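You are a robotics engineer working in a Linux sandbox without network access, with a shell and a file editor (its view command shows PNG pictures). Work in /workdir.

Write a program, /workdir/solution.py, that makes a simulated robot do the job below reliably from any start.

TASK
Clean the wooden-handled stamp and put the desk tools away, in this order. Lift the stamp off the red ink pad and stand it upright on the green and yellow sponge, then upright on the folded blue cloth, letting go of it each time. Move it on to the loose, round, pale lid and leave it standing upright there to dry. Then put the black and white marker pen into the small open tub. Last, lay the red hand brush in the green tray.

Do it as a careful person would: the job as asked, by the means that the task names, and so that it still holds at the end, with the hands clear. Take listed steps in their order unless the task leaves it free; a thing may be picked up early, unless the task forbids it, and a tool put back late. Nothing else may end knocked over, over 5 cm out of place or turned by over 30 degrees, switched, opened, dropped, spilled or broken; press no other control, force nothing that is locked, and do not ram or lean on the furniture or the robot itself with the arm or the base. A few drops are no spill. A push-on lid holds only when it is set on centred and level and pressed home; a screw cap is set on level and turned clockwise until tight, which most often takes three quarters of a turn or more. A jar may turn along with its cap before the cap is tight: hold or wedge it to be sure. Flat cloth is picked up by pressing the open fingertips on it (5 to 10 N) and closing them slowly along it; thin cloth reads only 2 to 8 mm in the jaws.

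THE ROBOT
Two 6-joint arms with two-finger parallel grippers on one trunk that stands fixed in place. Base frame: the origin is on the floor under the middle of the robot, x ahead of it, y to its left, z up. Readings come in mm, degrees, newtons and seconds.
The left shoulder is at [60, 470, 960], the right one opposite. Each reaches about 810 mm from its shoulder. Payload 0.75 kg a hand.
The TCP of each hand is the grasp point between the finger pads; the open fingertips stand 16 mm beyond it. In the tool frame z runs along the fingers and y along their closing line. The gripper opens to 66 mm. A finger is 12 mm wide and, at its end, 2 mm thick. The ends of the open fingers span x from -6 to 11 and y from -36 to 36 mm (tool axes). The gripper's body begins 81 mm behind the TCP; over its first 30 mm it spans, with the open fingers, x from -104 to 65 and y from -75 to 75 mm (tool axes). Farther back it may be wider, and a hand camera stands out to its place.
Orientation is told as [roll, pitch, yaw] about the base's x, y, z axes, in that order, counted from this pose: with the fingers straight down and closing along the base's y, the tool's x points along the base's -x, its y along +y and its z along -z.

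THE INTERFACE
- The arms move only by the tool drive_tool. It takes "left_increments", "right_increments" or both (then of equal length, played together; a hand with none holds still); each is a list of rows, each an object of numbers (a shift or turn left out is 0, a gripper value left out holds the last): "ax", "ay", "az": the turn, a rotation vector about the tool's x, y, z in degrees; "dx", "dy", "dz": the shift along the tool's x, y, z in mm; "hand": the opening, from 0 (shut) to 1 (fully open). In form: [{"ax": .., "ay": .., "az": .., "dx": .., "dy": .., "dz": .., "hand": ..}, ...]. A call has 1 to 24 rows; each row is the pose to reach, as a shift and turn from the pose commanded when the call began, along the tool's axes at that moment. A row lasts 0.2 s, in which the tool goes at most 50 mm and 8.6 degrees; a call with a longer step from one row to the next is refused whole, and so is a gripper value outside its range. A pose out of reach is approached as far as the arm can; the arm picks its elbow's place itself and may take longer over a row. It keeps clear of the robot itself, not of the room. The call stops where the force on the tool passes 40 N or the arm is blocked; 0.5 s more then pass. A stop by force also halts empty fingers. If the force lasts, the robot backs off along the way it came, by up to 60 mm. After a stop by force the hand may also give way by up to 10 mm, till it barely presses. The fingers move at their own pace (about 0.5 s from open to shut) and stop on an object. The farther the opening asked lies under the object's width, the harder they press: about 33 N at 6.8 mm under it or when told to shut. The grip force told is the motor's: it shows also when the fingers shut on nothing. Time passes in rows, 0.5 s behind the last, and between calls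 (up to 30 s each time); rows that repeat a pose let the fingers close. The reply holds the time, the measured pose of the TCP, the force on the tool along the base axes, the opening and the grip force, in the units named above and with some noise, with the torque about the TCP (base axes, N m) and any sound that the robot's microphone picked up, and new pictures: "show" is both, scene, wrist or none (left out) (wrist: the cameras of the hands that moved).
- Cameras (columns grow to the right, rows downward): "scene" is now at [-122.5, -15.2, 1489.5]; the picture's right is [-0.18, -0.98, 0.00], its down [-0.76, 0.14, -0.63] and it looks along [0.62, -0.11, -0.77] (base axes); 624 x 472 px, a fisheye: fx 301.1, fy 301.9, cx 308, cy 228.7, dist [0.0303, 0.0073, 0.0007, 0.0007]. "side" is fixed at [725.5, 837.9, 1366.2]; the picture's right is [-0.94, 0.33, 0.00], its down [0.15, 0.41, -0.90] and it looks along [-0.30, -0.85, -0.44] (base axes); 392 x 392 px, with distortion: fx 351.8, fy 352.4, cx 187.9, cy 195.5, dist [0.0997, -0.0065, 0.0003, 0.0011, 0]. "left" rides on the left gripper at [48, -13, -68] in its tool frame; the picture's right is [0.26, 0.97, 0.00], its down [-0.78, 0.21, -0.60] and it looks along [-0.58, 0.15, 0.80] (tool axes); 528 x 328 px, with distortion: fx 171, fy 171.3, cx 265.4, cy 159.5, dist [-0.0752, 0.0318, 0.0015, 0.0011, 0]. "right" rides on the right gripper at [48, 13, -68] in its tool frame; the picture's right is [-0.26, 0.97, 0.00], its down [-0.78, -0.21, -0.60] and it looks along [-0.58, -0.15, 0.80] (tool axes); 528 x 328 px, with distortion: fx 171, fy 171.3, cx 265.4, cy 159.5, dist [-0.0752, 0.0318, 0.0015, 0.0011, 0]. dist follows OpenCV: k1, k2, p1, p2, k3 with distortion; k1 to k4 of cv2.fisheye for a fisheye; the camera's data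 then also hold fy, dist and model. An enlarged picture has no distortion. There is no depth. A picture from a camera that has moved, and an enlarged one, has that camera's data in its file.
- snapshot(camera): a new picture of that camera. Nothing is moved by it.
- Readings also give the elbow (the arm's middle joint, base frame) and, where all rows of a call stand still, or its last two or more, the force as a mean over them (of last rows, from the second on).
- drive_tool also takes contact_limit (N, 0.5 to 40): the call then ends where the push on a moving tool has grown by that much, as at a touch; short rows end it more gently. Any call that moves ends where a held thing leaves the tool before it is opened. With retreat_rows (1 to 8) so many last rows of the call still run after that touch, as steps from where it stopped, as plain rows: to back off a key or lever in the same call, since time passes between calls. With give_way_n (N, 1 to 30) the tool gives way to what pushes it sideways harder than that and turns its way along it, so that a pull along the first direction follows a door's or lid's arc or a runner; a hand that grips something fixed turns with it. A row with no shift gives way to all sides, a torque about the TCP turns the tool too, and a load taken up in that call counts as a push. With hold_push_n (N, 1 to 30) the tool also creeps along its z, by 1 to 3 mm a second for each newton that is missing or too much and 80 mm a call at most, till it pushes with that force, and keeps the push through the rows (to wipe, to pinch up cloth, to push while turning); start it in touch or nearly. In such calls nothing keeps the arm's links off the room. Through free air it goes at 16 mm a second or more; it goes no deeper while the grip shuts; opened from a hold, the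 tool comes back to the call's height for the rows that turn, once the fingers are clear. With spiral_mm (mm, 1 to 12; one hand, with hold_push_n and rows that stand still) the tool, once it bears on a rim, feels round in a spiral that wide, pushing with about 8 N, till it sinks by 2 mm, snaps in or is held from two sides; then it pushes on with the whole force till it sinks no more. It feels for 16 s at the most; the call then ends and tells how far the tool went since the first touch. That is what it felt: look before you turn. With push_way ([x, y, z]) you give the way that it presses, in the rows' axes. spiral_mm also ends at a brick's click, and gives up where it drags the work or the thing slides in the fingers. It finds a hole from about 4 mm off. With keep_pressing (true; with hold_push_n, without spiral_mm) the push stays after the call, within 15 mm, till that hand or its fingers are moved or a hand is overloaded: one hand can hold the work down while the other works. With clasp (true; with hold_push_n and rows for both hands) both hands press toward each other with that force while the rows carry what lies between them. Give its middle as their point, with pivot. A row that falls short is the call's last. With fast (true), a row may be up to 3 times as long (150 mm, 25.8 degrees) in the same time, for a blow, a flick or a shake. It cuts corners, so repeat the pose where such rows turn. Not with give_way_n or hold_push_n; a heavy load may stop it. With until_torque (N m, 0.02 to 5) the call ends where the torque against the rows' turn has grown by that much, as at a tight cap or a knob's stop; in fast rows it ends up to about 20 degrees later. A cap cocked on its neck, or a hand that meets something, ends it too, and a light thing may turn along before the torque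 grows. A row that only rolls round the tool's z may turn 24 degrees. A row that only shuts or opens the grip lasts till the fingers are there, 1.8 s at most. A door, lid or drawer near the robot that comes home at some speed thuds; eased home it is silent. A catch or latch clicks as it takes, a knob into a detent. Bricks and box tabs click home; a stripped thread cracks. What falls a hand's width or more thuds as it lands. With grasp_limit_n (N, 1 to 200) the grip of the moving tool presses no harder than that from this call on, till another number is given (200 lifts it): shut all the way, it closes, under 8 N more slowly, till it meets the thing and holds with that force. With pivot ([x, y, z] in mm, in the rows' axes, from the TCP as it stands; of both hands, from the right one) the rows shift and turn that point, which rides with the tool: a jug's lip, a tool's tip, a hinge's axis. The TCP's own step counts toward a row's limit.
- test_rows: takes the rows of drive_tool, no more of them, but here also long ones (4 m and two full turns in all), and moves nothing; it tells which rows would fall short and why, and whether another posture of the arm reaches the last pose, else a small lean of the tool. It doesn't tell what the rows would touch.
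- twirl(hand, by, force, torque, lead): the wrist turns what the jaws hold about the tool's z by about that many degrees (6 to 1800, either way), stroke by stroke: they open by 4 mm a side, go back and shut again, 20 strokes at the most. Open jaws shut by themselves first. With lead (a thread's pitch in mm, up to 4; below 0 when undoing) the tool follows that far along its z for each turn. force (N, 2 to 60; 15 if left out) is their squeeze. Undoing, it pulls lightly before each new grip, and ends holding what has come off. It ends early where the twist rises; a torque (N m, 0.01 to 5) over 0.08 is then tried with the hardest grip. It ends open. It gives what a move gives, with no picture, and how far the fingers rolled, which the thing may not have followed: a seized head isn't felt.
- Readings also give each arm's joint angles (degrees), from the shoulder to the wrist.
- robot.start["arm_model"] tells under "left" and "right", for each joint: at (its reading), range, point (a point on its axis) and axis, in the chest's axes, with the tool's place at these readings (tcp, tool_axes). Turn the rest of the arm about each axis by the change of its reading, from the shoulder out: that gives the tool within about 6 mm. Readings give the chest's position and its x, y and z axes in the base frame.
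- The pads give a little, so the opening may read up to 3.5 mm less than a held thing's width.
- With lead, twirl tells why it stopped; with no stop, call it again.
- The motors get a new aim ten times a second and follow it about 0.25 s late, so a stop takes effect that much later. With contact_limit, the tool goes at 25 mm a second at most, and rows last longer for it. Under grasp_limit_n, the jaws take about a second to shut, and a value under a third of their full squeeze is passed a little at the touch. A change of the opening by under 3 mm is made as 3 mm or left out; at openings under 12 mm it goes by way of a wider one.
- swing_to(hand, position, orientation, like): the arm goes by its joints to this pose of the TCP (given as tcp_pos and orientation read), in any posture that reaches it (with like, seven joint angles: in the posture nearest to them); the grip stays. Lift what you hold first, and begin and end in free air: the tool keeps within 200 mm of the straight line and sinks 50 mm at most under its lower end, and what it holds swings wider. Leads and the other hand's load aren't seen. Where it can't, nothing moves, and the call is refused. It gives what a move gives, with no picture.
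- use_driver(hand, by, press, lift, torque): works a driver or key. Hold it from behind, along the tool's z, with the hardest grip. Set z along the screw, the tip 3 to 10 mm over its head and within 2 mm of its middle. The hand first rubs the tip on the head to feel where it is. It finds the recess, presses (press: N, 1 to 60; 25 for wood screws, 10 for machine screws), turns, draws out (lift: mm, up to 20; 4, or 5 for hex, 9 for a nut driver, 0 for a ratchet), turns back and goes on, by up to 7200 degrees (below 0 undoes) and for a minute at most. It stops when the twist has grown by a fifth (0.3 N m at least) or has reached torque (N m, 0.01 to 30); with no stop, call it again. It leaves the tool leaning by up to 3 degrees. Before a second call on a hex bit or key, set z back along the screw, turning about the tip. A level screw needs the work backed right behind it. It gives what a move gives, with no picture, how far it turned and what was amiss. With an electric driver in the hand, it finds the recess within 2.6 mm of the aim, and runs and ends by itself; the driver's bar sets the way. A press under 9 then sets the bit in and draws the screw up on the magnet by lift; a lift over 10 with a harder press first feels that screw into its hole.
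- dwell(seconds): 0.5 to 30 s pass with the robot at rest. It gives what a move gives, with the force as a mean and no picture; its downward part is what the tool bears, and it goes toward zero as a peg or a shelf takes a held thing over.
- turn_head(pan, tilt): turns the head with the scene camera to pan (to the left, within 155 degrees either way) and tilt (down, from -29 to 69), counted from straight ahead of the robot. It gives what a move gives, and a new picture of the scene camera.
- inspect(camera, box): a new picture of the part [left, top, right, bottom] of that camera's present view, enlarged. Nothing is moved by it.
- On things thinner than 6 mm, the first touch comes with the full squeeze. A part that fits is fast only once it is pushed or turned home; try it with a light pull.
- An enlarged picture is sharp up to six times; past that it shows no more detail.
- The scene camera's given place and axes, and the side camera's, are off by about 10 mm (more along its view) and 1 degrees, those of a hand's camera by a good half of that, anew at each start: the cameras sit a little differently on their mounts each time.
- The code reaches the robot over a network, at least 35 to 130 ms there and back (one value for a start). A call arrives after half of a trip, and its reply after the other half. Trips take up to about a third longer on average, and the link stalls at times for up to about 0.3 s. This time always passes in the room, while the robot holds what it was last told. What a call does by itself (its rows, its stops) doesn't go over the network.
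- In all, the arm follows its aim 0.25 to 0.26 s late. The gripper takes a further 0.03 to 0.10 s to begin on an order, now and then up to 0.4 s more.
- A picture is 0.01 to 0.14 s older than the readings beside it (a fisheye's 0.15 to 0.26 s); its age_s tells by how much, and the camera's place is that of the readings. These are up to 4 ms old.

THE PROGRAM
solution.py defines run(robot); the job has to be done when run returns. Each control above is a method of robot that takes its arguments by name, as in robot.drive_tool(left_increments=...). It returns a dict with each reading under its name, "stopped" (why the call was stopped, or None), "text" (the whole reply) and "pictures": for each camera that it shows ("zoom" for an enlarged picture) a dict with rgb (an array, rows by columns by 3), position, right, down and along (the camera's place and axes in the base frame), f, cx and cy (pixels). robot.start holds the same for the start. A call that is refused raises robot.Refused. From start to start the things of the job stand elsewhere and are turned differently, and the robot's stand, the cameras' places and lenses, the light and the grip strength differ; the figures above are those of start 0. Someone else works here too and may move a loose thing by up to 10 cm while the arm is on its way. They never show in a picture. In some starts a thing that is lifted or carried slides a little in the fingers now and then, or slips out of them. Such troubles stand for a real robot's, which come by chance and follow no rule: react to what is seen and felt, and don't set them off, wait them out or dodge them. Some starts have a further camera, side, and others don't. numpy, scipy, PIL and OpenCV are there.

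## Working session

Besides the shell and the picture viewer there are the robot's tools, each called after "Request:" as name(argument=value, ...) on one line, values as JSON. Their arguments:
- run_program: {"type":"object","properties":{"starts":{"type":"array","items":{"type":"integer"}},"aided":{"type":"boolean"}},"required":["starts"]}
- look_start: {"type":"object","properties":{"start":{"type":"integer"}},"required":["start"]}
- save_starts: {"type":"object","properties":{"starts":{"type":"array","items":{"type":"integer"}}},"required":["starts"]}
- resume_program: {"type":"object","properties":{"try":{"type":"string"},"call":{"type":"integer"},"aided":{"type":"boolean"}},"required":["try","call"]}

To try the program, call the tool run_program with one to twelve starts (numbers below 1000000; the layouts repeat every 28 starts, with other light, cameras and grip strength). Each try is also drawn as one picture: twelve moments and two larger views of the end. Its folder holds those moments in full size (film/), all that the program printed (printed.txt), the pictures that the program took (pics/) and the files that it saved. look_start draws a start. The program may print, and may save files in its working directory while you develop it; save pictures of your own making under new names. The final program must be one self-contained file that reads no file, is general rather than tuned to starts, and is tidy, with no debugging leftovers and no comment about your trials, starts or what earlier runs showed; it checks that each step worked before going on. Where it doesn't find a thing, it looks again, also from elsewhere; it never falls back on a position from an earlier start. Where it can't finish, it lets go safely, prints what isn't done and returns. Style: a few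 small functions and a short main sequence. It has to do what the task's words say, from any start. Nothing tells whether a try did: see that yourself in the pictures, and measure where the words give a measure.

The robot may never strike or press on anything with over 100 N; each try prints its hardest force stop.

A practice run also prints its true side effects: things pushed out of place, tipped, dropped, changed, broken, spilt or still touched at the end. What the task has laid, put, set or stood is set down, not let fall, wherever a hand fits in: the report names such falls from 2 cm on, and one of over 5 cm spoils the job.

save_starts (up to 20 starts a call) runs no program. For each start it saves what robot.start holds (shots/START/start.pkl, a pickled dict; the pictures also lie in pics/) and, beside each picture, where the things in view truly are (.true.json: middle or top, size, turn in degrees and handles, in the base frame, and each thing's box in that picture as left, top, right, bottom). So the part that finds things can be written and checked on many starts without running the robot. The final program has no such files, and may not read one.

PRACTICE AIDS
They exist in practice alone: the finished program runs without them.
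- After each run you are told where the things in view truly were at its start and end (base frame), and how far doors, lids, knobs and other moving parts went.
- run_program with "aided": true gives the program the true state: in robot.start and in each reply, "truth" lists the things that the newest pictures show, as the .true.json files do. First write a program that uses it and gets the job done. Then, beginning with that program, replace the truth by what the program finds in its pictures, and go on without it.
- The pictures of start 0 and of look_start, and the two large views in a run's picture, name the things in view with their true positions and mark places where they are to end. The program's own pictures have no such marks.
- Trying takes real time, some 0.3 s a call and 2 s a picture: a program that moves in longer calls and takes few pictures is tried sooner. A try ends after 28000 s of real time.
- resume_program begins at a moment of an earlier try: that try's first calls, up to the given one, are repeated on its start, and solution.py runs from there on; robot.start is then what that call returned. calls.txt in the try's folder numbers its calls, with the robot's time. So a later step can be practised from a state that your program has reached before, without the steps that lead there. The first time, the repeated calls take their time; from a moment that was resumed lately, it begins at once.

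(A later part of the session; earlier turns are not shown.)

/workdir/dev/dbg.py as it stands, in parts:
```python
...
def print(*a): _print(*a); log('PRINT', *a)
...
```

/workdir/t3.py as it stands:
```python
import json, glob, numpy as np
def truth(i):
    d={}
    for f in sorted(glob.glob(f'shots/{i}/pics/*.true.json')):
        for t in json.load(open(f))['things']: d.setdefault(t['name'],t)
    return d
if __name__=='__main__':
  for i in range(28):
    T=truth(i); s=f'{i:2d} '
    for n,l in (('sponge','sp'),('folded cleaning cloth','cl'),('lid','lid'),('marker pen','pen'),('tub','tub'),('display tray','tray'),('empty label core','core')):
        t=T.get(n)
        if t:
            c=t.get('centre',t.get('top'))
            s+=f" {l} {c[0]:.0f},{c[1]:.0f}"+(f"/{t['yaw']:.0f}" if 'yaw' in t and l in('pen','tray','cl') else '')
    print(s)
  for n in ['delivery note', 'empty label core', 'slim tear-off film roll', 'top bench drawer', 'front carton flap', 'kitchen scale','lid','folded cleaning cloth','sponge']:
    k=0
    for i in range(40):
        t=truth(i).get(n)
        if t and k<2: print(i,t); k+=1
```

Request:
run_program(starts=[0,8,15], aided=true)

```text
start 0: the program crashed; ended at 385 s after 279 calls; force stops 0; side effects: core tipped; core was pushed out of place; picture: runs/012_start0/film.png
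truly, at the start (base frame, mm): rubber stamp middle [424.0, 299.0, 913.0], turned -90.0 degrees; sponge middle [625.0, 342.0, 876.0]; folded cleaning cloth middle [732.0, 168.0, 870.0], turned -83.0 degrees; lid middle [440.0, 139.0, 865.0], turned -90.0 degrees; marker pen middle [421.0, 17.0, 869.0], turned -161.0 degrees; tub top [557.0, 36.0, 864.0], turned -102.0 degrees; hand brush middle [459.0, -280.0, 899.0], turned -99.0 degrees; display tray top [639.0, -253.0, 864.0], turned -94.0 degrees; ink pad middle [460.0, 299.0, 868.0], turned -90.0 degrees; small bowl cover tub middle [557.0, 36.0, 894.0], turned -102.0 degrees
truly, at the end (base frame, mm): rubber stamp middle [441.0, 134.0, 908.0], turned -112.0 degrees; sponge middle [617.0, 333.0, 876.0]; folded cleaning cloth middle [732.0, 168.0, 870.0], turned -83.0 degrees; lid middle [441.0, 139.0, 865.0], turned -90.0 degrees; marker pen middle [560.0, 23.0, 918.0], turned -72.0 degrees; tub top [555.0, 39.0, 864.0], turned -102.0 degrees; hand brush middle [618.0, -242.0, 882.0], turned -108.0 degrees; display tray top [639.0, -253.0, 864.0], turned -94.0 degrees; delivery note middle [570.0, 499.0, 860.0], turned -90.0 degrees; ink pad middle [459.0, 297.0, 868.0], turned -90.0 degrees
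truly, parts that move: kitchen scale tare button slides from 0 (shut) to 2 (open) mm: -0 at the start, -0 to -0 on the way, -0 at the end; front carton flap turns from 0 (shut) to 150 (open) degrees: 128 at the start, 128 to 128 on the way, 128 at the end; clear key slides from 0 (shut) to 4 (open) mm: -0 at the start, -0 to -0 on the way, -0 at the end; print key slides from 0 (shut) to 4 (open) mm: -0 at the start, -0 to -0 on the way, -0 at the end; station power switch turns from -12 (shut) to 12 (open) degrees: 12 at the start, 12 to 12 on the way, 12 at the end; top bench drawer slides from 0 (shut) to 400 (open) mm: 0 at the start, 0 to 0 on the way, 0 at the end; left carton flap turns from 0 (shut) to 150 (open) degrees: 108 at the start, 108 to 108 on the way, 108 at the end; right carton flap turns from 0 (shut) to 150 (open) degrees: 112 at the start, 112 to 112 on the way, 112 at the end
Traceback (most recent call last):
  File "solution.py", line 807, in run
    try: _run(Recorder(robot))
         ~~~~^^^^^^^^^^^^^^^^^
  File "solution.py", line 765, in run
    todo = list(dropwhile(lambda step: transfer(desk, *step), STEPS))
  File "solution.py", line 765, in <lambda>
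    todo = list(dropwhile(lambda step: transfer(desk, *step), STEPS))
                                       ~~~~~~~~^^^^^^^^^^^^^
  File "solution.py", line 744, in transfer
    if is_in_place(desk, name, target):
       ~~~~~~~~~~~^^^^^^^^^^^^^^^^^^^^
  File "solution.py", line 733, in is_in_place
    thing = desk.find(name)
  File "solution.py", line 468, in find
    if not any(self.spot(name, views) for views in self.ever_wider_views(name)):
           ~~~^^^^^^^^^^^^^^^^^^^^^^^^^^^^^^^^^^^^^^^^^^^^^^^^^^^^^^^^^^^^^^^^^
  File "solution.py", line 468, in <genexpr>
    if not any(self.spot(name, views) for views in self.ever_wider_views(name)):
                                                   ~~~~~~~~~~~~~~~~~~~~~^^^^^^
  File "solution.py", line 444, in ever_wider_views
    arm = self.arms[tile[1] < 0]
          ~~~~~~~~~^^^^^^^^^^^^^
TypeError: list indices must be integers or slices, not numpy.bool

start 8: the program ran to its end; ended at 197 s after 134 calls; force stops 0; side effects: core tipped; core was pushed out of place; picture: runs/012_start8/film.png
truly, at the start (base frame, mm): rubber stamp middle [424.0, 296.0, 913.0], turned -90.0 degrees; sponge middle [735.0, 362.0, 876.0]; folded cleaning cloth middle [666.0, 156.0, 870.0], turned 133.0 degrees; lid middle [440.0, 136.0, 865.0], turned -90.0 degrees; marker pen middle [381.0, -114.0, 869.0], turned 92.0 degrees; tub top [428.0, 21.0, 864.0], turned 112.0 degrees; hand brush middle [383.0, -387.0, 899.0], turned 79.0 degrees; display tray top [619.0, -284.0, 864.0], turned -83.0 degrees; small bowl cover tub middle [428.0, 21.0, 894.0], turned 112.0 degrees; ink pad middle [460.0, 296.0, 868.0], turned -90.0 degrees
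truly, at the end (base frame, mm): rubber stamp middle [760.0, 374.0, 931.0], turned -72.0 degrees; sponge middle [736.0, 360.0, 876.0]; folded cleaning cloth middle [666.0, 156.0, 870.0], turned 133.0 degrees; lid middle [440.0, 136.0, 865.0], turned -90.0 degrees; marker pen middle [381.0, -114.0, 869.0], turned 92.0 degrees; tub top [428.0, 21.0, 864.0], turned 112.0 degrees; hand brush middle [383.0, -387.0, 899.0], turned 79.0 degrees; display tray top [619.0, -284.0, 864.0], turned -83.0 degrees; delivery note middle [527.0, 520.0, 860.0], turned -89.0 degrees; ink pad middle [461.0, 299.0, 868.0], turned -91.0 degrees
truly, parts that move: kitchen scale tare button slides from 0 (shut) to 2 (open) mm: -0 at the start, -0 to -0 on the way, -0 at the end; clear key slides from 0 (shut) to 4 (open) mm: -0 at the start, -0 to -0 on the way, -0 at the end; front carton flap turns from 0 (shut) to 150 (open) degrees: 128 at the start, 128 to 128 on the way, 128 at the end; print key slides from 0 (shut) to 4 (open) mm: -0 at the start, -0 to -0 on the way, -0 at the end; left carton flap turns from 0 (shut) to 150 (open) degrees: 108 at the start, 108 to 108 on the way, 108 at the end; station power switch turns from -12 (shut) to 12 (open) degrees: 12 at the start, 12 to 12 on the way, 12 at the end; top bench drawer slides from 0 (shut) to 400 (open) mm: 0 at the start, 0 to 0 on the way, 0 at the end
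stamp to sponge: the stamp is not where it was
stamp to sponge: the stamp is not where it was
stamp to sponge: the stamp is not where it was
stamp to sponge: the stamp is not where it was
Not done: stamp to sponge, stamp to cloth, stamp to lid, pen to tub, brush to tray

start 15: the program ran to its end; ended at 280 s after 188 calls; force stops 0; side effects: none; picture: runs/012_start15/film.png
truly, at the start (base frame, mm): rubber stamp middle [274.0, 124.0, 913.0], turned -90.0 degrees; sponge middle [517.0, 177.0, 876.0]; folded cleaning cloth middle [460.0, -6.0, 870.0], turned 0.0 degrees; lid middle [290.0, -36.0, 865.0], turned -90.0 degrees; marker pen middle [270.0, -206.0, 869.0], turned -90.0 degrees; tub top [492.0, -232.0, 864.0], turned 103.0 degrees; hand brush middle [280.0, -375.0, 899.0], turned -90.0 degrees; display tray top [436.0, -533.0, 864.0], turned 102.0 degrees; delivery note middle [420.0, 324.0, 860.0], turned -90.0 degrees; small bowl cover tub middle [492.0, -232.0, 894.0], turned 103.0 degrees; kitchen scale middle [555.0, 499.0, 869.0], turned 0.0 degrees; empty label core middle [530.0, 304.0, 891.0], turned -90.0 degrees; display tray middle [436.0, -533.0, 880.0], turned 102.0 degrees
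truly, at the end (base frame, mm): rubber stamp middle [283.0, -35.0, 908.0], turned -70.0 degrees; sponge middle [517.0, 176.0, 876.0]; folded cleaning cloth middle [460.0, -7.0, 870.0], turned 0.0 degrees; lid middle [287.0, -35.0, 865.0], turned -91.0 degrees; marker pen middle [501.0, -226.0, 918.0], turned -122.0 degrees; tub top [487.0, -237.0, 864.0], turned 102.0 degrees; hand brush middle [437.0, -523.0, 903.0], turned -74.0 degrees; display tray top [426.0, -529.0, 864.0], turned 104.0 degrees; kitchen scale middle [555.0, 499.0, 869.0], turned 0.0 degrees; delivery note middle [420.0, 324.0, 860.0], turned -90.0 degrees; empty label core middle [530.0, 304.0, 891.0], turned -90.0 degrees
truly, parts that move: kitchen scale tare button slides from 0 (shut) to 2 (open) mm: -0 at the start, -0 to -0 on the way, -0 at the end; top bench drawer slides from 0 (shut) to 400 (open) mm: 0 at the start, 0 to 0 on the way, 0 at the end; front carton flap turns from 0 (shut) to 150 (open) degrees: 128 at the start, 128 to 128 on the way, 128 at the end; clear key slides from 0 (shut) to 4 (open) mm: -0 at the start, -0 to -0 on the way, -0 at the end; left carton flap turns from 0 (shut) to 150 (open) degrees: 108 at the start, 108 to 108 on the way, 108 at the end; print key slides from 0 (shut) to 4 (open) mm: -0 at the start, -0 to -0 on the way, -0 at the end; right carton flap turns from 0 (shut) to 150 (open) degrees: 112 at the start, 112 to 112 on the way, 112 at the end; left cupboard door turns from 0 (shut) to 105 (open) degrees: 0 at the start, 0 to 0 on the way, 0 at the end
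Done.
```

```bash
cd /workdir; cat > dev/d.sh <<'EOF'
#!/bin/bash
# d.sh RUN [from to] : compact debug log
grep -n "" /workdir/runs/$1/dbg.txt | grep -v ' tips ' | sed -E 's/  +/ /g; s/\[ /[/g; s/\.0([],)])/\1/g; s/ gap [0-9.]+ J/ J/' | cut -c1-150 | awk -F: -v a=${2:-1} -v b=${3:-9999} '$1>=a && $1<=b'
EOF
chmod +x dev/d.sh; dev/d.sh 012_start8 1 110
```

```text
3: m#4 park<clear_views l t=5 [310 537 1156] e [4. 0.9 -3.8] [-1 0 0] F [12 1 9] J [-16 -16 88 1 108 0]
4: m#6 park<clear_views r t=11 [15 -729 1148] e [-0.5 -7.6 -12. ] [2 -1 0] F [-1 -13 9] J [-100 -14 88 0 108 0]
5: fit#7 stamp 0.86 ([655, 451, 909], -149) ([424, 296, 913], -90, 0)
6: fit#8 pen 0.90 ([385, -118, 860], 93) ([381, -114, 869], 92, 0)
7: fit#9 brush 0.87 ([384, -380, 860], -100) ([383, -387, 899], 79, 0)
8: fit#7 sponge 1.00 ([737, 354, 860], 47) ([735, 362, 876], None, None)
9: fit#7 cloth 0.97 ([662, 148, 860], 44) ([666, 156, 870], 133, 0)
10: fit#8 tub 0.92 ([432, 17, 860], -2) ([428, 21, 894], 112, 0)
11: fit#7 lid 1.00 ([444, 130, 860], 3) ([440, 136, 865], -90, 0)
12: fit#8 tray 0.90 ([627, -288, 860], 98) ([619, -284, 864], -83, None)
13: fit#10 sponge 1.00 ([736, 353, 860], 48) ([735, 362, 876], None, None)
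14: fit#11 stamp 0.85 ([655, 450, 909], -147) ([424, 296, 913], -90, 0)
15: offset [17. 125.2]
16: options [(480, 'l', 0), (2089, 'r', 0)]
17:== stamp sponge left
18: options [(480, 'l', 0)]
19: m#12 go<approach l t=24 [650 454 1083] e [-6.1 3.6 2.7] [-1 -29 0] F [-24 1 -9] J [2 29 48 0 73 34]
20: m#13 go<approach l t=26 [659 449 1033] e [2.6 -1.4 0.2] [-1 -24 0] F [-27 2 -9] J [2 36 45 0 76 35]
22: fit#14 hand:stamp 0.50 ([662, 457, 880], -134) [6.8 7.6 -29.5] ([424, 296, 913], -90, 0)
23: fit#14 hand:search:stamp 0.50 ([662, 457, 880], -134) [6.8 7.6 -29.5] ([424, 296, 913], -90, 0)
24: m#15 go<approach l t=27 [684 469 988] e [-47.1 -50.2 86.9] [19 -49 -2] F [-8 0 0] J [-2 57 14 8 93 32]
25: m#16 go<approach l t=28 [685 470 980] e [-46.2 -49.2 79.2] [18 -48 -3] F [3 0 1] J [-3 57 13 9 93 32]
26: m#17 go<approach l t=29 [684 471 976] e [-46.5 -48.2 75. ] [18 -48 -3] F [-3 0 -1] J [-3 58 14 9 93 32]
27: m#18 go<approach l t=30 [684 472 977] e [-47.3 -47. 75.3] [17 -48 -3] F [-8 -1 -2] J [-3 57 14 9 93 32]
29: fit#19 hand:stamp 0.21 ([656, 462, 878], -150) [-5.8 5.8 -0.3] ([424, 296, 913], -90, 0)
30:PRINT stamp to sponge: the stamp is not where it was
31: m#20 rise<park l t=32 [648 472 1057] e [2.1 0.2 -12.8] [0 -8 0] F [31 1 10] J [-4 33 46 10 78 29]
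32: m#21 park<retreat l t=34 [303 536 1164] e [-3. 0. 4.5] [0 -2 0] F [11 1 8] J [-16 -18 89 1 108 0]
33: fit#22 sponge 1.00 ([736, 353, 860], 47) ([735, 362, 876], None, None)
34: fit#23 stamp 0.76 ([654, 449, 909], -147) ([424, 296, 913], -90, 0)
35: offset [14. 125.8]
36: options [(478, 'l', 0), (2088, 'r', 0)]
37:== stamp sponge left
38: options [(478, 'l', 0)]
39: m#24 go<approach l t=38 [648 454 1082] e [-6.8 3.5 1.9] [-1 -28 0] F [-24 1 -10] J [2 30 47 0 74 34]
40: m#25 go<approach l t=40 [656 448 1034] e [1. -1.7 0.8] [-1 -23 0] F [-28 1 -10] J [2 35 46 0 76 35]
42: fit#26 hand:stamp 0.46 ([661, 459, 877], -140) [7.1 10.1 -31.7] ([424, 296, 913], -90, 0)
43: fit#26 hand:search:stamp 0.46 ([661, 459, 877], -140) [7.1 10.1 -31.7] ([424, 296, 913], -90, 0)
44: m#27 go<approach l t=42 [684 469 990] e [-48.7 -49.7 90.8] [18 -50 -1] F [-13 -1 -1] J [-2 55 16 8 91 31]
45: m#28 go<approach l t=42 [684 470 986] e [-49.1 -48.4 86.8] [17 -49 -1] F [2 -1 4] J [-3 56 16 8 92 31]
46: m#29 go<approach l t=43 [683 472 980] e [-49.6 -46.9 80.8] [17 -49 -1] F [-11 -1 -1] J [-3 57 15 9 92 31]
47: m#30 go<approach l t=44 [684 472 979] e [-49.1 -46.4 79.3] [17 -49 -1] F [-7 -2 3] J [-3 57 14 9 93 31]
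49: fit#31 hand:stamp 0.22 ([657, 458, 877], -139) [-3.5 -1.5 0.7] ([424, 296, 913], -90, 0)
50:PRINT stamp to sponge: the stamp is not where it was
51: m#32 rise<park l t=46 [650 473 1050] e [3.4 0.5 -19.5] [0 -7 0] F [27 1 8] J [-4 34 45 10 78 28]
52: m#33 rise<park l t=46 [640 473 1070] e [0.1 0.1 -0.3] [0 -1 0] F [22 0 5] J [-4 31 46 10 78 28]
53: m#34 park<retreat l t=49 [302 538 1163] e [-4.7 1.5 3.2] [0 -2 0] F [12 2 10] J [-16 -18 89 1 108 -1]
54: fit#35 sponge 1.00 ([736, 353, 860], 47) ([735, 362, 876], None, None)
55: fit#36 stamp 0.86 ([655, 450, 909], -148) ([424, 296, 913], -90, 0)
56: offset [15.9 125.5]
57: options [(484, 'l', 0), (2090, 'r', 0)]
58:== stamp sponge left
59: options [(484, 'l', 0)]
60: m#37 go<approach l t=53 [651 454 1081] e [-5.7 2.3 0.6] [-1 -29 0] F [-24 2 -10] J [2 30 48 0 73 33]
61: m#38 go<approach l t=54 [658 451 1035] e [0.6 -0.1 2.1] [-1 -23 0] F [-27 2 -10] J [2 35 46 0 76 34]
63: fit#39 hand:stamp 0.45 ([660, 459, 876], -139) [5. 8.2 -33.1] ([424, 296, 913], -90, 0)
64: fit#39 hand:search:stamp 0.45 ([660, 459, 876], -139) [5. 8.2 -33.1] ([424, 296, 913], -90, 0)
65: m#40 go<approach l t=56 [683 468 994] e [-50. -49. 94.5] [18 -51 -1] F [-16 -2 -3] J [-2 54 18 7 90 31]
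66: m#41 go<approach l t=57 [683 468 990] e [-50.1 -49. 91.2] [18 -50 -1] F [-2 -1 3] J [-2 54 17 7 91 31]
67: m#42 go<approach l t=58 [684 469 987] e [-49.8 -47.9 87.7] [17 -50 -2] F [-12 -2 0] J [-2 56 15 8 92 30]
68: m#43 go<approach l t=59 [684 470 980] e [-49.5 -46.9 80.9] [17 -49 -2] F [-6 -1 0] J [-2 57 15 8 92 30]
70: fit#44 hand:stamp 0.24 ([659, 463, 878], -151) [-1.9 4.8 1.9] ([424, 296, 913], -90, 0)
71:PRINT stamp to sponge: the stamp is not where it was
72: m#45 rise<park l t=60 [648 471 1057] e [0.9 1.3 -13.2] [0 -8 0] F [31 2 11] J [-3 33 46 9 78 28]
73: m#46 park<retreat l t=63 [302 535 1165] e [-4.4 -0.6 4.6] [0 -2 0] F [9 3 8] J [-16 -18 89 1 108 0]
74: fit#47 sponge 1.00 ([736, 353, 860], 47) ([735, 362, 876], None, None)
75: fit#48 stamp 0.74 ([654, 449, 909], -147) ([424, 296, 913], -90, 0)
76: offset [14.6 125.7]
77: options [(478, 'l', 0), (2088, 'r', 0)]
78:== stamp sponge left
79: options [(478, 'l', 0)]
80: m#49 go<approach l t=67 [649 452 1082] e [-6.8 1.7 2.1] [-1 -29 0] F [-25 2 -10] J [2 30 47 0 74 34]
81: m#50 go<approach l t=68 [660 450 1034] e [5. -0. 0.8] [-1 -24 0] F [-28 1 -11] J [2 36 44 0 76 34]
83: fit#51 hand:stamp 0.44 ([660, 458, 879], -135) [6.3 8.3 -30.4] ([424, 296, 913], -90, 0)
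84: fit#51 hand:search:stamp 0.44 ([660, 458, 879], -135) [6.3 8.3 -30.4] ([424, 296, 913], -90, 0)
85: m#52 go<approach l t=70 [685 470 991] e [-45.2 -49. 90.6] [18 -50 -2] F [-2 -1 2] J [-3 56 14 8 92 32]
86: m#53 go<approach l t=71 [684 471 977] e [-46.2 -47.7 76.6] [18 -48 -3] F [-10 -1 -3] J [-3 56 17 9 91 31]
87: m#54 go<approach l t=72 [684 472 982] e [-46.2 -47.2 80.9] [17 -49 -2] F [-12 -2 -1] J [-3 56 15 9 92 31]
88: m#55 go<approach l t=72 [684 473 976] e [-46.3 -46.4 75.6] [17 -48 -2] F [5 0 3] J [-3 57 16 10 92 31]
90: fit#56 hand:stamp 0.14 ([655, 461, 880], -145) [-5.4 3.8 2.1] ([424, 296, 913], -90, 0)
91:PRINT stamp to sponge: the stamp is not where it was
92: m#57 rise<park l t=74 [650 474 1052] e [4.4 1. -17.9] [0 -7 0] F [25 1 6] J [-4 34 45 10 78 28]
93: m#58 rise<park l t=75 [642 473 1072] e [0.9 -0.2 1.6] [0 -1 0] F [15 -1 1] J [-4 32 45 10 79 28]
94: m#59 park<retreat l t=78 [302 536 1165] e [-4.3 0. 4.9] [0 -2 0] F [11 3 9] J [-16 -18 89 1 108 -1]
95: fit#60 sponge 1.00 ([736, 353, 860], 47) ([735, 362, 876], None, None)
96: fit#61 stamp 0.77 ([654, 449, 909], -148) ([424, 296, 913], -90, 0)
97: offset [14.6 125.9]
98: options [(480, 'l', 0), (2086, 'r', 0)]
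99:== stamp sponge left
100: options [(480, 'l', 0)]
101: m#62 go<approach l t=82 [649 452 1079] e [-5.9 1.3 -0.7] [-1 -29 0] F [-25 1 -10] J [2 30 48 0 74 34]
102: m#63 go<approach l t=83 [657 451 1036] e [1.5 0.4 2.8] [-1 -24 0] F [-24 1 -9] J [2 35 46 0 76 34]
104: fit#64 hand:stamp 0.51 ([657, 459, 882], -150) [2.9 10. -26.6] ([424, 296, 913], -90, 0)
105: fit#64 hand:search:stamp 0.51 ([657, 459, 882], -150) [2.9 10. -26.6] ([424, 296, 913], -90, 0)
106: m#65 go<approach l t=85 [681 464 996] e [-52.4 -48. 91.9] [17 -51 2] F [-17 -2 -3] J [-1 54 17 6 92 30]
107: m#66 go<approach l t=86 [682 464 993] e [-51.8 -47.3 88.2] [16 -51 2] F [5 0 5] J [-2 54 17 6 92 30]
108: m#67 go<approach l t=86 [681 465 992] e [-52.3 -46.7 87.4] [16 -51 2] F [5 -1 5] J [-2 55 17 7 92 30]
109: m#68 go<approach l t=87 [681 466 988] e [-52.5 -45.2 83.4] [16 -50 1] F [-11 -1 -1] J [-2 56 15 7 93 30]
```

View /workdir/runs/012_start8/film.png

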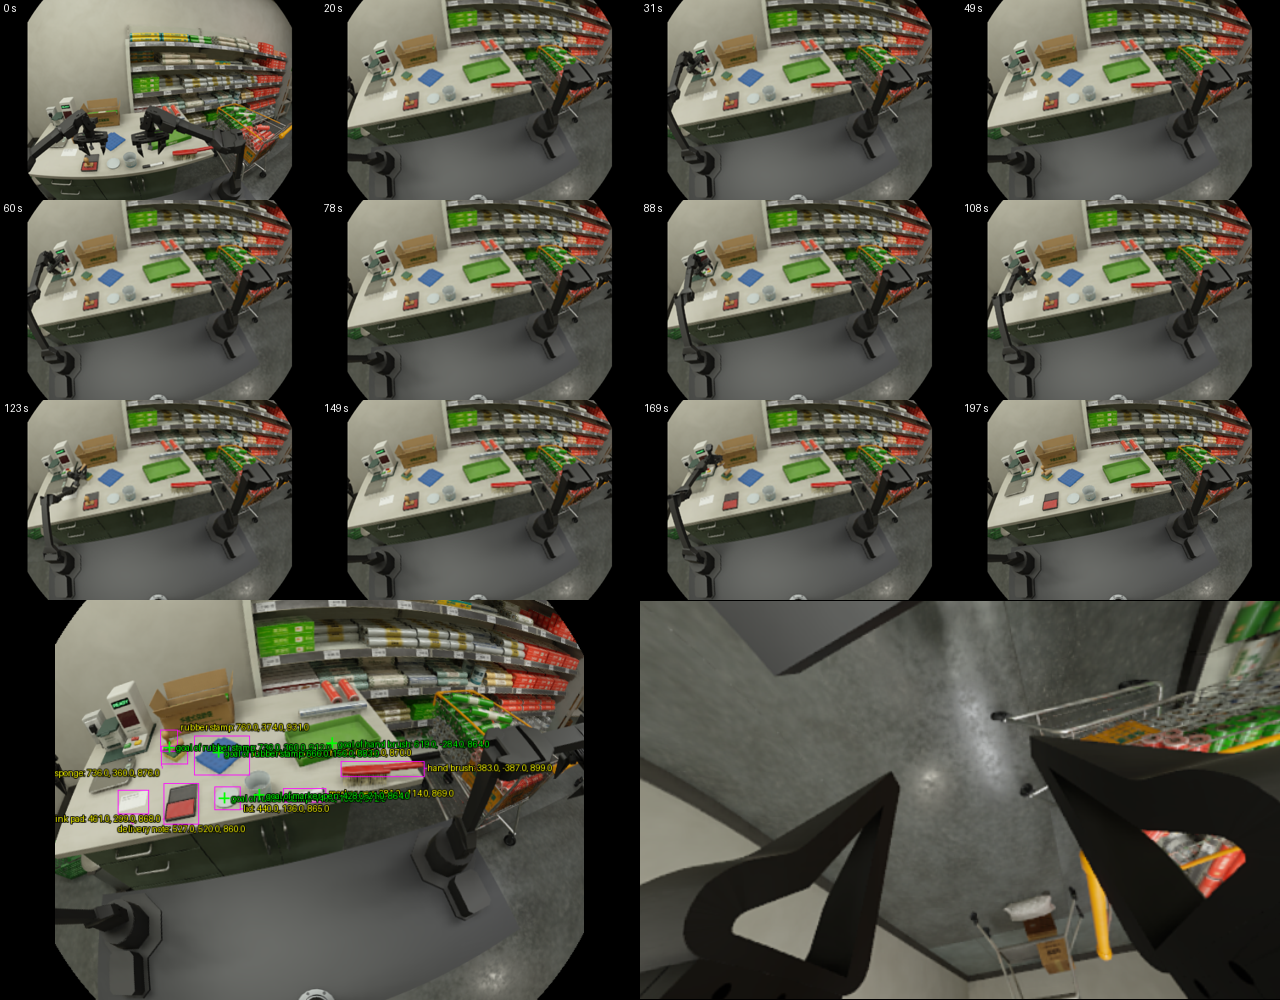

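```bash
cd /workdir && python3 -c "
from t3 import truth
for i in (0,1,5): print(truth(i).get('empty label core'))"; dev/d.sh 012_start15 | grep -v 'go<approach\|grip \|park<\|options' | cut -c1-135
```

```text
None
{'name': 'empty label core', 'centre': [530.0, 298.0, 891.0], 'size': [32.0, 30.0, 62.0], 'yaw': -90.0, 'tilt': 0, 'foot_top_z': [860.0, 922.0]}
{'name': 'empty label core', 'centre': [580.0, 304.0, 891.0], 'size': [32.0, 30.0, 62.0], 'yaw': -90.0, 'tilt': 0, 'foot_top_z': [860.0, 922.0]}
5: fit#6 stamp 0.87 ([302, 122, 874], 91) ([274, 124, 913], -90, 0)
6: fit#7 pen 0.82 ([304, -208, 860], -89) ([270, -206, 869], -90, 0)
7: fit#8 brush 0.93 ([309, -378, 860], 90) ([280, -375, 899], -90, 0)
8: fit#6 sponge 0.94 ([551, 179, 860], 61) ([517, 177, 876], None, None)
9: fit#7 cloth 0.78 ([489, 2, 860], 0) ([460, -6, 870], 0, 0)
10: fit#7 tub 0.98 ([530, -235, 860], -4) ([492, -232, 894], 103, 0)
11: fit#7 lid 1.00 ([321, -38, 860], 0) ([290, -36, 865], -90, 0)
12: fit#8 tray 0.86 ([477, -536, 860], 101) ([436, -533, 880], 102, 0)
13: fit#9 sponge 0.63 ([549, 178, 860], 65) ([517, 177, 876], None, None)
14: fit#10 stamp 0.83 ([302, 122, 874], 91) ([274, 124, 913], -90, 0)
15: offset [153.5 201.3]
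17:== stamp sponge left
22: fit#13 hand:stamp 0.87 ([278, 116, 876], 87) [-23.7 -6.2 1.6] ([274, 124, 913], -90, 0)
26: fit#16 hand:stamp 0.89 ([277, 118, 879], 88) [1.4 2.8 3.1] ([274, 124, 913], -90, 0)
28: m#18 go<pick l t=26 [267 128 972] e [1.3 -3.7 4.5] [-1 0 0] F [1 -1 8] J [59 -7 121 0 36 -1]
29: m#19 go<pick l t=27 [266 132 968] e [1.2 0.2 0.2] [0 0 0] F [3 -1 7] J [59 -7 121 -1 35 0]
30: m#20 go<pick l t=28 [270 123 949] e [-0.4 0.3 -0.9] [0 0 0] F [2 -2 7] J [59 -4 122 0 32 1]
31: m#21 go<pick l t=29 [271 119 936] e [-2.4 0.9 -3.1] [0 0 0] F [-3 5 2] J [59 -2 122 0 30 0]
33: truth grasped stamp ([274, 124, 913], -90, 0)
34: m#23 rise<pick l t=32 [271 118 1008] e [-0.1 -0.5 -17.5] [2 1 0] F [-1 -2 -11] J [59 -6 111 0 47 0]
35: m#24 rise<pick l t=33 [272 117 1026] e [0.6 -1. 0.9] [0 0 0] F [1 -1 -11] J [59 -6 108 0 51 -1]
36: truth lifted stamp ([273, 123, 1003], -90, 2)
37: m#25 go<line_up l t=36 [515 175 1040] e [-2.9 2.3 14.5] [-1 -1 0] F [-18 9 -8] J [33 16 78 1 55 0]
38: m#26 go<line_up l t=37 [520 174 1003] e [2.3 0.4 5.6] [-1 0 0] F [0 0 5] J [33 18 81 0 50 0]
39: m#27 go<line_up l t=38 [520 173 999] e [2. 0.1 1.2] [0 0 0] F [1 1 4] J [33 19 82 0 50 0]
40: fit#28 sponge 0.67 ([548, 178, 860], 63) ([517, 177, 876], None, None)
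41: fit#28 held:stamp 0.53 ([554, 180, 938], 118) [2.8 1.8 0. ] [-0. -0. 3.] ([521, 177, 976], -64, 0)
42: truth hover stamp ([521, 177, 976], -64, 0)
43: m#29 put<transfer l t=42 [519 173 973] e [0. 0. 0.] [0 0 0] F [3 -2 7] J [33 20 85 0 46 1]
44: m#30 put<transfer l t=45 [518 172 961] e [0. 0. 0.] [0 0 0] F [3 -1 7] J [33 20 86 0 44 1]
45: m#31 put<transfer l t=49 [519 172 954] e [0. 0. 0.] [0 0 0] F [1 -1 7] J [33 21 87 -1 43 1]
46: m#32 put<transfer l t=53 [518 171 952] e [0. 0. 0.] [0 0 0] F [0 0 6] J [33 21 87 -1 42 1]
47: truth down stamp ([519, 175, 929], -64, 0)
48: dz -0.4
50: m#34 let_go<put l t=55 [496 186 1008] e [0. 0.1 -25.8] [1 2 0] F [0 0 -10] J [33 15 85 -1 54 1]
52: m#36 rise<let_go l t=58 [495 187 1070] e [-1.1 0.6 -0.5] [0 0 0] F [-1 -1 -10] J [33 14 75 -1 65 1]
53: truth left stamp ([518, 172, 931], -64, 0)
54: truth left sponge ([517, 176, 876], None, None)
55: fit#37 sponge 0.48 ([548, 178, 860], 63) ([517, 176, 876], None, None)
56: fit#38 stamp 0.98 ([554, 176, 892], 119) ([518, 172, 931], -64, 0)
57: offset [0.7 6.3]
58: fit#39 cloth 0.74 ([488, 2, 860], 90) ([460, -6, 870], 0, 0)
59: fit#40 stamp 0.99 ([554, 175, 892], 117) ([518, 172, 931], -64, 0)
60: offset [173.4 65.1]
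62:== stamp cloth left
66: fit#42 hand:stamp 0.91 ([523, 170, 894], 113) [-30.5 -5.6 2.1] ([518, 172, 931], -64, 0)
70: fit#45 hand:stamp 0.63 ([520, 171, 897], 114) [-2.5 3.6 3.2] ([518, 172, 931], -64, 0)
72: m#47 go<pick l t=65 [499 181 976] e [-3.7 2. -6.2] [1 1 0] F [-14 8 -1] J [33 12 99 0 30 0]
73: m#48 go<pick l t=66 [502 179 982] e [-0.3 -0.6 -0.6] [0 0 0] F [-12 8 -2] J [33 12 98 0 30 0]
74: m#49 go<pick l t=67 [512 172 969] e [-1.1 0.1 1.8] [0 0 0] F [-14 8 -2] J [33 15 97 0 28 0]
75: m#50 go<pick l t=68 [520 168 958] e [0.4 0.3 0. ] [0 0 0] F [-13 9 0] J [33 17 96 0 27 0]
77: truth grasped stamp ([520, 172, 931], -64, 1)
78: m#52 rise<pick l t=71 [523 166 1002] e [1.1 -1.1 -23.2] [1 2 0] F [0 0 -10] J [33 16 88 0 38 0]
79: m#53 rise<pick l t=72 [523 167 1025] e [0.8 1.2 -0.2] [0 0 0] F [0 0 -9] J [33 15 85 0 42 0]
80: truth lifted stamp ([521, 172, 998], -64, 3)
81: m#54 go<line_up l t=74 [455 -4 1049] e [-0.7 3. 24.1] [-1 -2 0] F [-15 19 -8] J [51 25 66 -2 46 1]
82: m#55 go<line_up l t=75 [455 -11 996] e [-0.4 -4. 6.1] [-1 0 0] F [0 -2 4] J [51 28 71 0 40 0]
83: m#56 go<line_up l t=76 [455 -7 986] e [-0.5 -0.4 -3. ] [0 0 0] F [3 -6 7] J [50 28 72 0 39 0]
84: fit#57 cloth 0.57 ([488, 2, 860], 90) ([460, -6, 870], 0, 0)
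85: fit#57 held:stamp 0.45 ([486, -1, 922], 100) [-1.3 -2.9 -0. ] [-0. 0. 4.] ([455, 0, 959], -81, 1)
86: truth hover stamp ([455, 0, 959], -81, 1)
87: m#58 put<transfer l t=80 [456 -7 969] e [0. 0. 0.] [0 0 0] F [2 -4 7] J [50 29 75 0 36 0]
88: m#59 put<transfer l t=84 [455 -6 958] e [0. 0. 0.] [0 0 0] F [-2 -1 6] J [50 30 76 0 34 0]
89: m#60 put<transfer l t=87 [456 -7 947] e [0. 0. 0.] [0 0 0] F [3 -3 7] J [50 30 77 0 32 0]
90: m#61 put<transfer l t=91 [456 -7 947] e [0. 0. 0.] [0 0 0] F [0 -1 8] J [50 30 77 0 32 0]
91: truth down stamp ([456, 0, 920], -81, 1)
92: dz 2.4
94: m#63 let_go<put l t=94 [435 19 1000] e [1.5 -2.3 -19.2] [1 1 0] F [13 -18 0] J [50 22 79 0 40 -1]
96: m#65 rise<let_go l t=96 [434 22 1064] e [-0.9 1.8 -5.6] [0 0 0] F [-1 2 -9] J [50 21 69 0 53 0]
97: truth left stamp ([456, 0, 919], -81, 0)
98: truth left cloth ([460, -6, 870], 0, 0)
99: fit#66 cloth 0.65 ([487, 2, 860], 0) ([460, -6, 870], 0, 0)
100: fit#67 stamp 0.99 ([490, 0, 880], 100) ([456, 0, 919], -81, 0)
101: offset [2.9 2.5]
102: fit#68 lid 1.00 ([321, -38, 860], 1) ([290, -36, 865], -90, 0)
103: fit#69 stamp 0.99 ([490, 0, 880], 100) ([456, 0, 919], -81, 0)
104: offset [170.2 36.2]
106:== stamp lid right
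112: fit#74 hand:stamp 0.85 ([458, 1, 880], 96) [-32. 1.5 -0.2] ([456, 0, 919], -81, 0)
116: fit#77 hand:stamp 0.88 ([458, 1, 881], 97) [-3. -4.2 1.3] ([456, 0, 919], -81, 0)
118: m#79 go<pick r t=117 [444 -14 962] e [-2.9 -1.5 -4. ] [0 1 0] F [-12 -13 0] J [50 26 81 0 34 0]
119: m#80 go<pick r t=118 [447 -12 966] e [-0.3 0.3 -0.6] [0 0 0] F [-9 -10 -1] J [50 26 81 0 33 -1]
120: m#81 go<pick r t=119 [455 -3 952] e [0. -0.3 0.8] [0 0 0] F [-12 -14 0] J [50 29 78 0 33 0]
121: m#82 go<pick r t=120 [462 5 942] e [1.6 1.1 0.4] [0 0 0] F [-12 -16 -2] J [50 32 76 0 33 0]
123: truth grasped stamp ([457, -1, 919], -81, 0)
124: m#84 rise<pick r t=123 [463 6 997] e [0.6 0.8 -28.1] [-2 1 0] F [-1 0 -8] J [50 30 66 0 46 0]
125: m#85 rise<pick r t=124 [463 5 1026] e [0. -0.3 0.8] [0 0 0] F [0 -1 -10] J [50 30 62 0 51 0]
126: truth lifted stamp ([456, -1, 1003], -81, 3)
127: m#86 go<line_up r t=126 [293 -34 1036] e [1.5 -0.7 10.6] [0 -1 0] F [9 14 1] J [62 2 101 -2 35 1]
128: m#87 go<line_up r t=127 [290 -32 993] e [-1.8 0.4 16.3] [2 -1 0] F [1 2 6] J [62 5 107 0 26 0]
129: m#88 go<line_up r t=128 [291 -31 975] e [-0.5 1.7 -1.8] [0 0 0] F [1 1 6] J [62 7 108 0 26 0]
130: fit#89 lid 0.68 ([320, -38, 860], 1) ([290, -36, 865], -90, 0)
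131: fit#89 held:stamp 0.26 ([317, -40, 912], 113) [-3.1 -3.7 -0. ] [-0. -0. 3.] ([287, -38, 952], -69, 0)
132: truth hover stamp ([287, -38, 952], -69, 0)
133: m#90 put<transfer r t=132 [292 -31 965] e [0. 0. 0.] [0 0 0] F [0 3 6] J [62 8 109 0 24 0]
134: m#91 put<transfer r t=136 [292 -31 955] e [0. 0. 0.] [0 0 0] F [1 2 7] J [62 8 110 0 22 0]
135: m#92 put<transfer r t=140 [292 -31 947] e [0. 0. 0.] [0 0 0] F [2 3 6] J [62 9 110 0 20 0]
136: m#93 put<transfer r t=143 [292 -31 937] e [0. 0. 0.] [0 0 0] F [1 2 7] J [62 10 111 0 19 0]
137: truth down stamp ([288, -38, 914], -69, 0)
138: dz 5.6
140: m#95 let_go<put r t=146 [276 -64 997] e [0.5 -1.2 -16.8] [-2 1 0] F [1 2 -8] J [62 -1 111 1 31 0]
142: m#97 rise<let_go r t=149 [276 -66 1068] e [-1.4 -1.7 -1.5] [0 0 0] F [2 1 -9] J [62 -4 101 0 45 0]
143: truth left stamp ([283, -35, 908], -70, 0)
144: truth left lid ([287, -35, 865], -91, 0)
145: fit#98 lid 0.81 ([317, -37, 860], 2) ([287, -35, 865], -91, 0)
146: fit#99 stamp 0.91 ([313, -37, 869], 111) ([283, -35, 908], -70, 0)
147: offset [4.7 0.2]
148: fit#100 tub 0.34 ([529, -236, 860], 4) ([492, -232, 894], 103, 0)
150: fit#104 tub 0.97 ([530, -235, 860], -3) ([492, -232, 894], 103, 0)
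151: fit#106 pen in tub 0.00 ([522, -243, 860], 132) None
152: fit#107 pen 0.84 ([304, -209, 860], -89) ([270, -206, 869], -90, 0)
153: offset [226.9 12.8]
155:== pen tub right
160: fit#111 hand:pen 0.38 ([270, -195, 848], -90) [-34.1 14. -12.3] ([270, -206, 869], -90, 0)
161: fit#111 hand:search:pen 0.38 ([270, -195, 848], -90) [-34.1 14. -12.3] ([270, -206, 869], -90, 0)
164: fit#113 hand:pen 0.58 ([273, -194, 845], -90) [2.8 0.8 -3.1] ([270, -206, 869], -90, 0)
166: m#115 go<pick r t=172 [272 -150 894] e [-0.2 1.1 1.5] [0 0 0] F [0 3 7] J [56 12 107 0 61 -34]
167: m#116 go<pick r t=173 [273 -152 883] e [0.1 -0.6 -0.2] [0 0 0] F [1 2 7] J [56 13 108 0 58 -34]
168: m#117 pick<transfer r t=177 [272 -152 877] e [0. 0. 0.] [0 0 0] F [0 -2 5] J [56 14 109 0 57 -34]
169: m#118 pick<transfer r t=181 [272 -152 877] e [0. 0. 0.] [0 0 0] F [0 1 7] J [56 14 109 0 57 -34]
171: truth grasped pen ([270, -206, 869], -90, 0)
172: m#120 go<pick r t=183 [268 -158 883] e [-3.4 -5.7 -15.8] [-2 1 0] F [0 -1 -9] J [56 13 108 0 61 -34]
173: m#121 go<pick r t=184 [272 -152 899] e [0.5 -0.4 0.3] [0 0 0] F [-1 1 -9] J [56 11 107 0 61 -34]
174: m#122 go<pick r t=185 [237 -150 903] e [3.3 2.6 3.7] [0 0 0] F [8 13 -2] J [61 8 111 0 60 -29]
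175: m#123 rise<pick r t=187 [235 -152 1022] e [-2.2 -1.6 -2.8] [0 0 0] F [0 0 -8] J [61 1 96 0 82 -29]
176: truth lifted pen ([233, -205, 1015], -90, 1)
177: m#124 rise<line_up r t=188 [235 -151 1086] e [-0.4 0.2 -0.1] [0 0 0] F [0 0 -9] J [61 1 84 0 94 -29]
178: m#125 go<line_up r t=191 [514 -196 1102] e [-1.2 -0.8 15.9] [2 -1 0] F [0 0 5] J [20 4 99 63 35 -75]
179: m#126 go<line_up r t=192 [515 -198 1065] e [-0. -1.9 -0.6] [0 0 0] F [-2 -1 2] J [20 6 102 66 33 -80]
180: fit#127 tub 0.89 ([529, -235, 860], -3) ([492, -232, 894], 103, 0)
181: fit#127 held:pen 0.82 ([536, -204, 1021], -124) [-7.9 13.2 0.1] [2. -0. 4.] ([503, -211, 1015], -126, 62)
182: m#128 rise<line_up r t=194 [516 -197 1071] e [0.8 0.1 -14.7] [-1 1 0] F [-7 -2 -6] J [20 6 100 61 34 -74]
183: m#129 go<line_up r t=194 [522 -206 1084] e [0.3 1.2 -1.7] [0 0 0] F [-6 -1 -6] J [19 6 98 58 37 -72]
184: m#130 go<line_up r t=195 [523 -206 1081] e [0.7 1. 14.8] [0 -1 0] F [4 2 4] J [18 6 99 62 36 -77]
185: m#131 go<line_up r t=196 [520 -208 1069] e [-1.6 -0.9 3.2] [0 -1 0] F [2 1 6] J [18 6 101 64 35 -79]
186: fit#132 tub 0.94 ([529, -234, 860], -3) ([492, -232, 894], 103, 0)
187: fit#132 held:pen 0.81 ([539, -214, 1024], -122) [-1.9 0.3 0. ] [1. 1. 4.] ([508, -222, 1018], -125, 62)
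188: truth hover pen ([508, -222, 1018], -125, 62)
189: m#133 go<put r t=199 [522 -208 1002] e [-0.1 -1.3 1.1] [0 0 0] F [2 0 6] J [18 12 107 79 32 -97]
190: m#134 go<put r t=201 [524 -206 976] e [1. 0.7 5.3] [0 -1 0] F [4 -1 7] J [19 14 109 90 31 -109]
191: m#135 go<put r t=202 [522 -206 972] e [-0.3 0.8 1.4] [0 0 0] F [-1 0 8] J [19 14 110 90 31 -109]
192: truth down pen ([508, -223, 924], -125, 57)
193: dz 1.4
195: m#137 let_go<put r t=205 [498 -244 1011] e [3.3 0.4 -23.1] [-2 3 0] F [15 6 -2] J [14 5 113 74 36 -94]
197: m#139 rise<let_go r t=209 [493 -247 1066] e [-4.2 -1.9 -4.1] [0 1 0] F [1 1 -9] J [14 0 107 61 40 -77]
198: truth left pen ([501, -226, 918], -122, 49)
199: truth left tub ([487, -237, 894], 102, 0)
200: fit#140 tub 0.90 ([525, -240, 860], -4) ([487, -237, 894], 102, 0)
201: fit#141 pen in tub 0.93 ([535, -243, 861], 59) None
202: fit#142 tray 0.86 ([477, -535, 860], 101) ([436, -533, 880], 102, 0)
203: fit#143 brush 0.94 ([309, -378, 860], 90) ([280, -375, 899], -90, 0)
204: offset [187.4 133.8]
206:== brush tray right
211: fit#147 hand:brush 0.76 ([279, -383, 842], 92) [-29.4 -5.2 -18.4] ([280, -375, 899], -90, 0)
214: fit#149 hand:brush 0.86 ([280, -379, 852], 91) [0.1 0.7 8.9] ([280, -375, 899], -90, 0)
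216: m#151 go<pick r t=221 [282 -399 950] e [0.8 0.7 5. ] [1 -1 0] F [1 1 7] J [18 -20 132 0 67 106]
217: m#152 go<pick r t=222 [281 -401 946] e [0.1 -1.4 0.1] [0 0 0] F [2 -1 6] J [18 -20 133 0 67 106]
218: m#153 go<pick r t=223 [280 -400 926] e [-0.7 -0.1 0.9] [0 0 0] F [1 -1 7] J [18 -18 135 0 63 107]
219: m#154 go<pick r t=224 [282 -399 915] e [1.1 0.2 1.8] [0 0 0] F [-2 0 16] J [18 -16 136 0 60 107]
221: truth grasped brush ([284, -375, 899], -90, 0)
222: m#156 rise<pick r t=227 [281 -400 1010] e [-1.9 -1. -14.7] [-1 2 0] F [1 0 -12] J [17 -22 122 0 82 106]
223: truth lifted brush ([281, -376, 994], -90, 2)
224: m#157 go<line_up r t=229 [455 -546 1035] e [0.8 3.4 9.8] [1 -1 0] F [-16 4 -10] J [-11 8 85 1 87 68]
225: m#158 go<line_up r t=230 [456 -551 991] e [2.3 -1.8 2.7] [0 -1 0] F [2 -1 5] J [-12 9 91 0 79 66]
226: fit#159 tray 0.80 ([464, -531, 860], 105) ([426, -529, 880], 104, 0)
227: fit#159 held:brush 0.68 ([484, -533, 936], 101) [5.8 -2.1 -0.4] [1. 2. -0.] ([452, -528, 975], -79, 1)
228: m#160 rise<line_up r t=232 [454 -551 1000] e [-2.4 0.5 -8.8] [0 1 0] F [-10 3 -8] J [-12 9 90 0 82 66]
229: m#161 go<line_up r t=233 [439 -545 1004] e [2.6 -1.5 -4.8] [0 1 0] F [16 -4 -1] J [-11 6 93 0 82 64]
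230: m#162 go<line_up r t=234 [435 -543 990] e [-1.4 -0. 1.1] [0 0 0] F [18 -3 1] J [-11 6 96 0 78 64]
231: fit#163 tray 0.72 ([464, -532, 860], 105) ([426, -529, 880], 104, 0)
232: fit#163 held:brush 0.65 ([457, -527, 935], 105) [-3.4 -0.9 0.1] [-1. 3. 0.] ([429, -521, 974], -76, 0)
233: truth hover brush ([429, -521, 974], -76, 0)
234: m#164 put<transfer r t=238 [434 -543 982] e [0. 0. 0.] [0 0 0] F [11 -3 1] J [-11 6 98 0 76 64]
235: m#165 put<transfer r t=242 [435 -543 974] e [0. 0. 0.] [0 0 0] F [6 -2 3] J [-11 6 100 0 74 64]
236: m#166 put<transfer r t=245 [435 -543 966] e [0. 0. 0.] [0 0 0] F [2 0 5] J [-11 6 101 0 71 64]
237: m#167 put<transfer r t=249 [435 -543 954] e [0. 0. 0.] [0 0 0] F [1 0 3] J [-11 6 103 0 69 64]
238: truth down brush ([430, -520, 937], -76, 2)
239: dz 34.9
240: m#168 rise<line_up r t=250 [434 -543 991] e [-1.3 0.3 -17.5] [0 2 0] F [1 0 -12] J [-11 6 96 0 79 64]
241: m#169 rise<line_up r t=251 [433 -543 1008] e [-0.2 -0.2 -0.5] [0 0 0] F [0 -1 -11] J [-11 5 94 0 82 64]
242: m#170 go<line_up r t=252 [440 -544 1018] e [-1.4 1.2 9.2] [0 -1 0] F [-10 2 -7] J [-11 5 92 0 82 64]
243: m#171 go<line_up r t=253 [445 -547 997] e [3.5 -1.9 8.3] [-1 -1 0] F [2 -1 4] J [-11 6 94 0 78 64]
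244: m#172 go<line_up r t=254 [441 -545 988] e [-0.4 0.3 -0.3] [0 0 0] F [2 -1 4] J [-11 7 95 0 78 64]
245: fit#173 tray 0.74 ([464, -532, 860], 105) ([426, -529, 880], 104, 0)
246: fit#173 held:brush 0.66 ([466, -527, 933], 105) [3.9 -2. -0.3] [1. 3. -0.] ([436, -522, 972], -76, 0)
247: truth hover brush ([436, -522, 972], -76, 0)
248: m#174 put<transfer r t=258 [442 -545 976] e [0. 0. 0.] [0 0 0] F [3 0 4] J [-11 7 97 0 76 64]
249: m#175 put<transfer r t=262 [442 -545 964] e [0. 0. 0.] [0 0 0] F [3 0 4] J [-11 8 98 0 73 64]
250: m#176 put<transfer r t=266 [441 -545 951] e [0. 0. 0.] [0 0 0] F [2 -1 5] J [-11 9 100 0 71 64]
251: m#177 put<transfer r t=270 [442 -545 942] e [0. 0. 0.] [0 0 0] F [2 0 4] J [-11 9 101 0 70 64]
252: truth down brush ([436, -523, 926], -76, 0)
253: dz 23.0
255: m#179 let_go<put r t=273 [441 -545 1017] e [-0.3 0.2 -15.3] [0 2 0] F [-1 -1 -8] J [-11 7 89 0 86 64]
257: m#181 rise<let_go r t=275 [442 -545 1069] e [0.3 -0.1 -0.7] [0 0 0] F [0 0 -8] J [-11 7 79 0 96 64]
258: truth left brush ([437, -523, 903], -74, 0)
259: truth left tray ([426, -529, 880], 104, 0)
260: fit#182 tray 0.96 ([464, -532, 860], 104) ([426, -529, 880], 104, 0)
261: fit#183 brush 0.96 ([473, -528, 864], 107) ([437, -523, 903], -74, 0)
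262: offset [1.6 9.6]
263: fit#184 lid 0.81 ([318, -37, 860], 0) ([287, -35, 865], -91, 0)
264: fit#185 stamp 0.91 ([312, -37, 869], 111) ([283, -35, 908], -70, 0)
265: offset [5.2 0.2]
266: fit#186 tub 0.91 ([525, -240, 860], -4) ([487, -237, 894], 102, 0)
267: fit#187 pen in tub 0.93 ([535, -244, 861], 59) None
269:PRINT Done.
```

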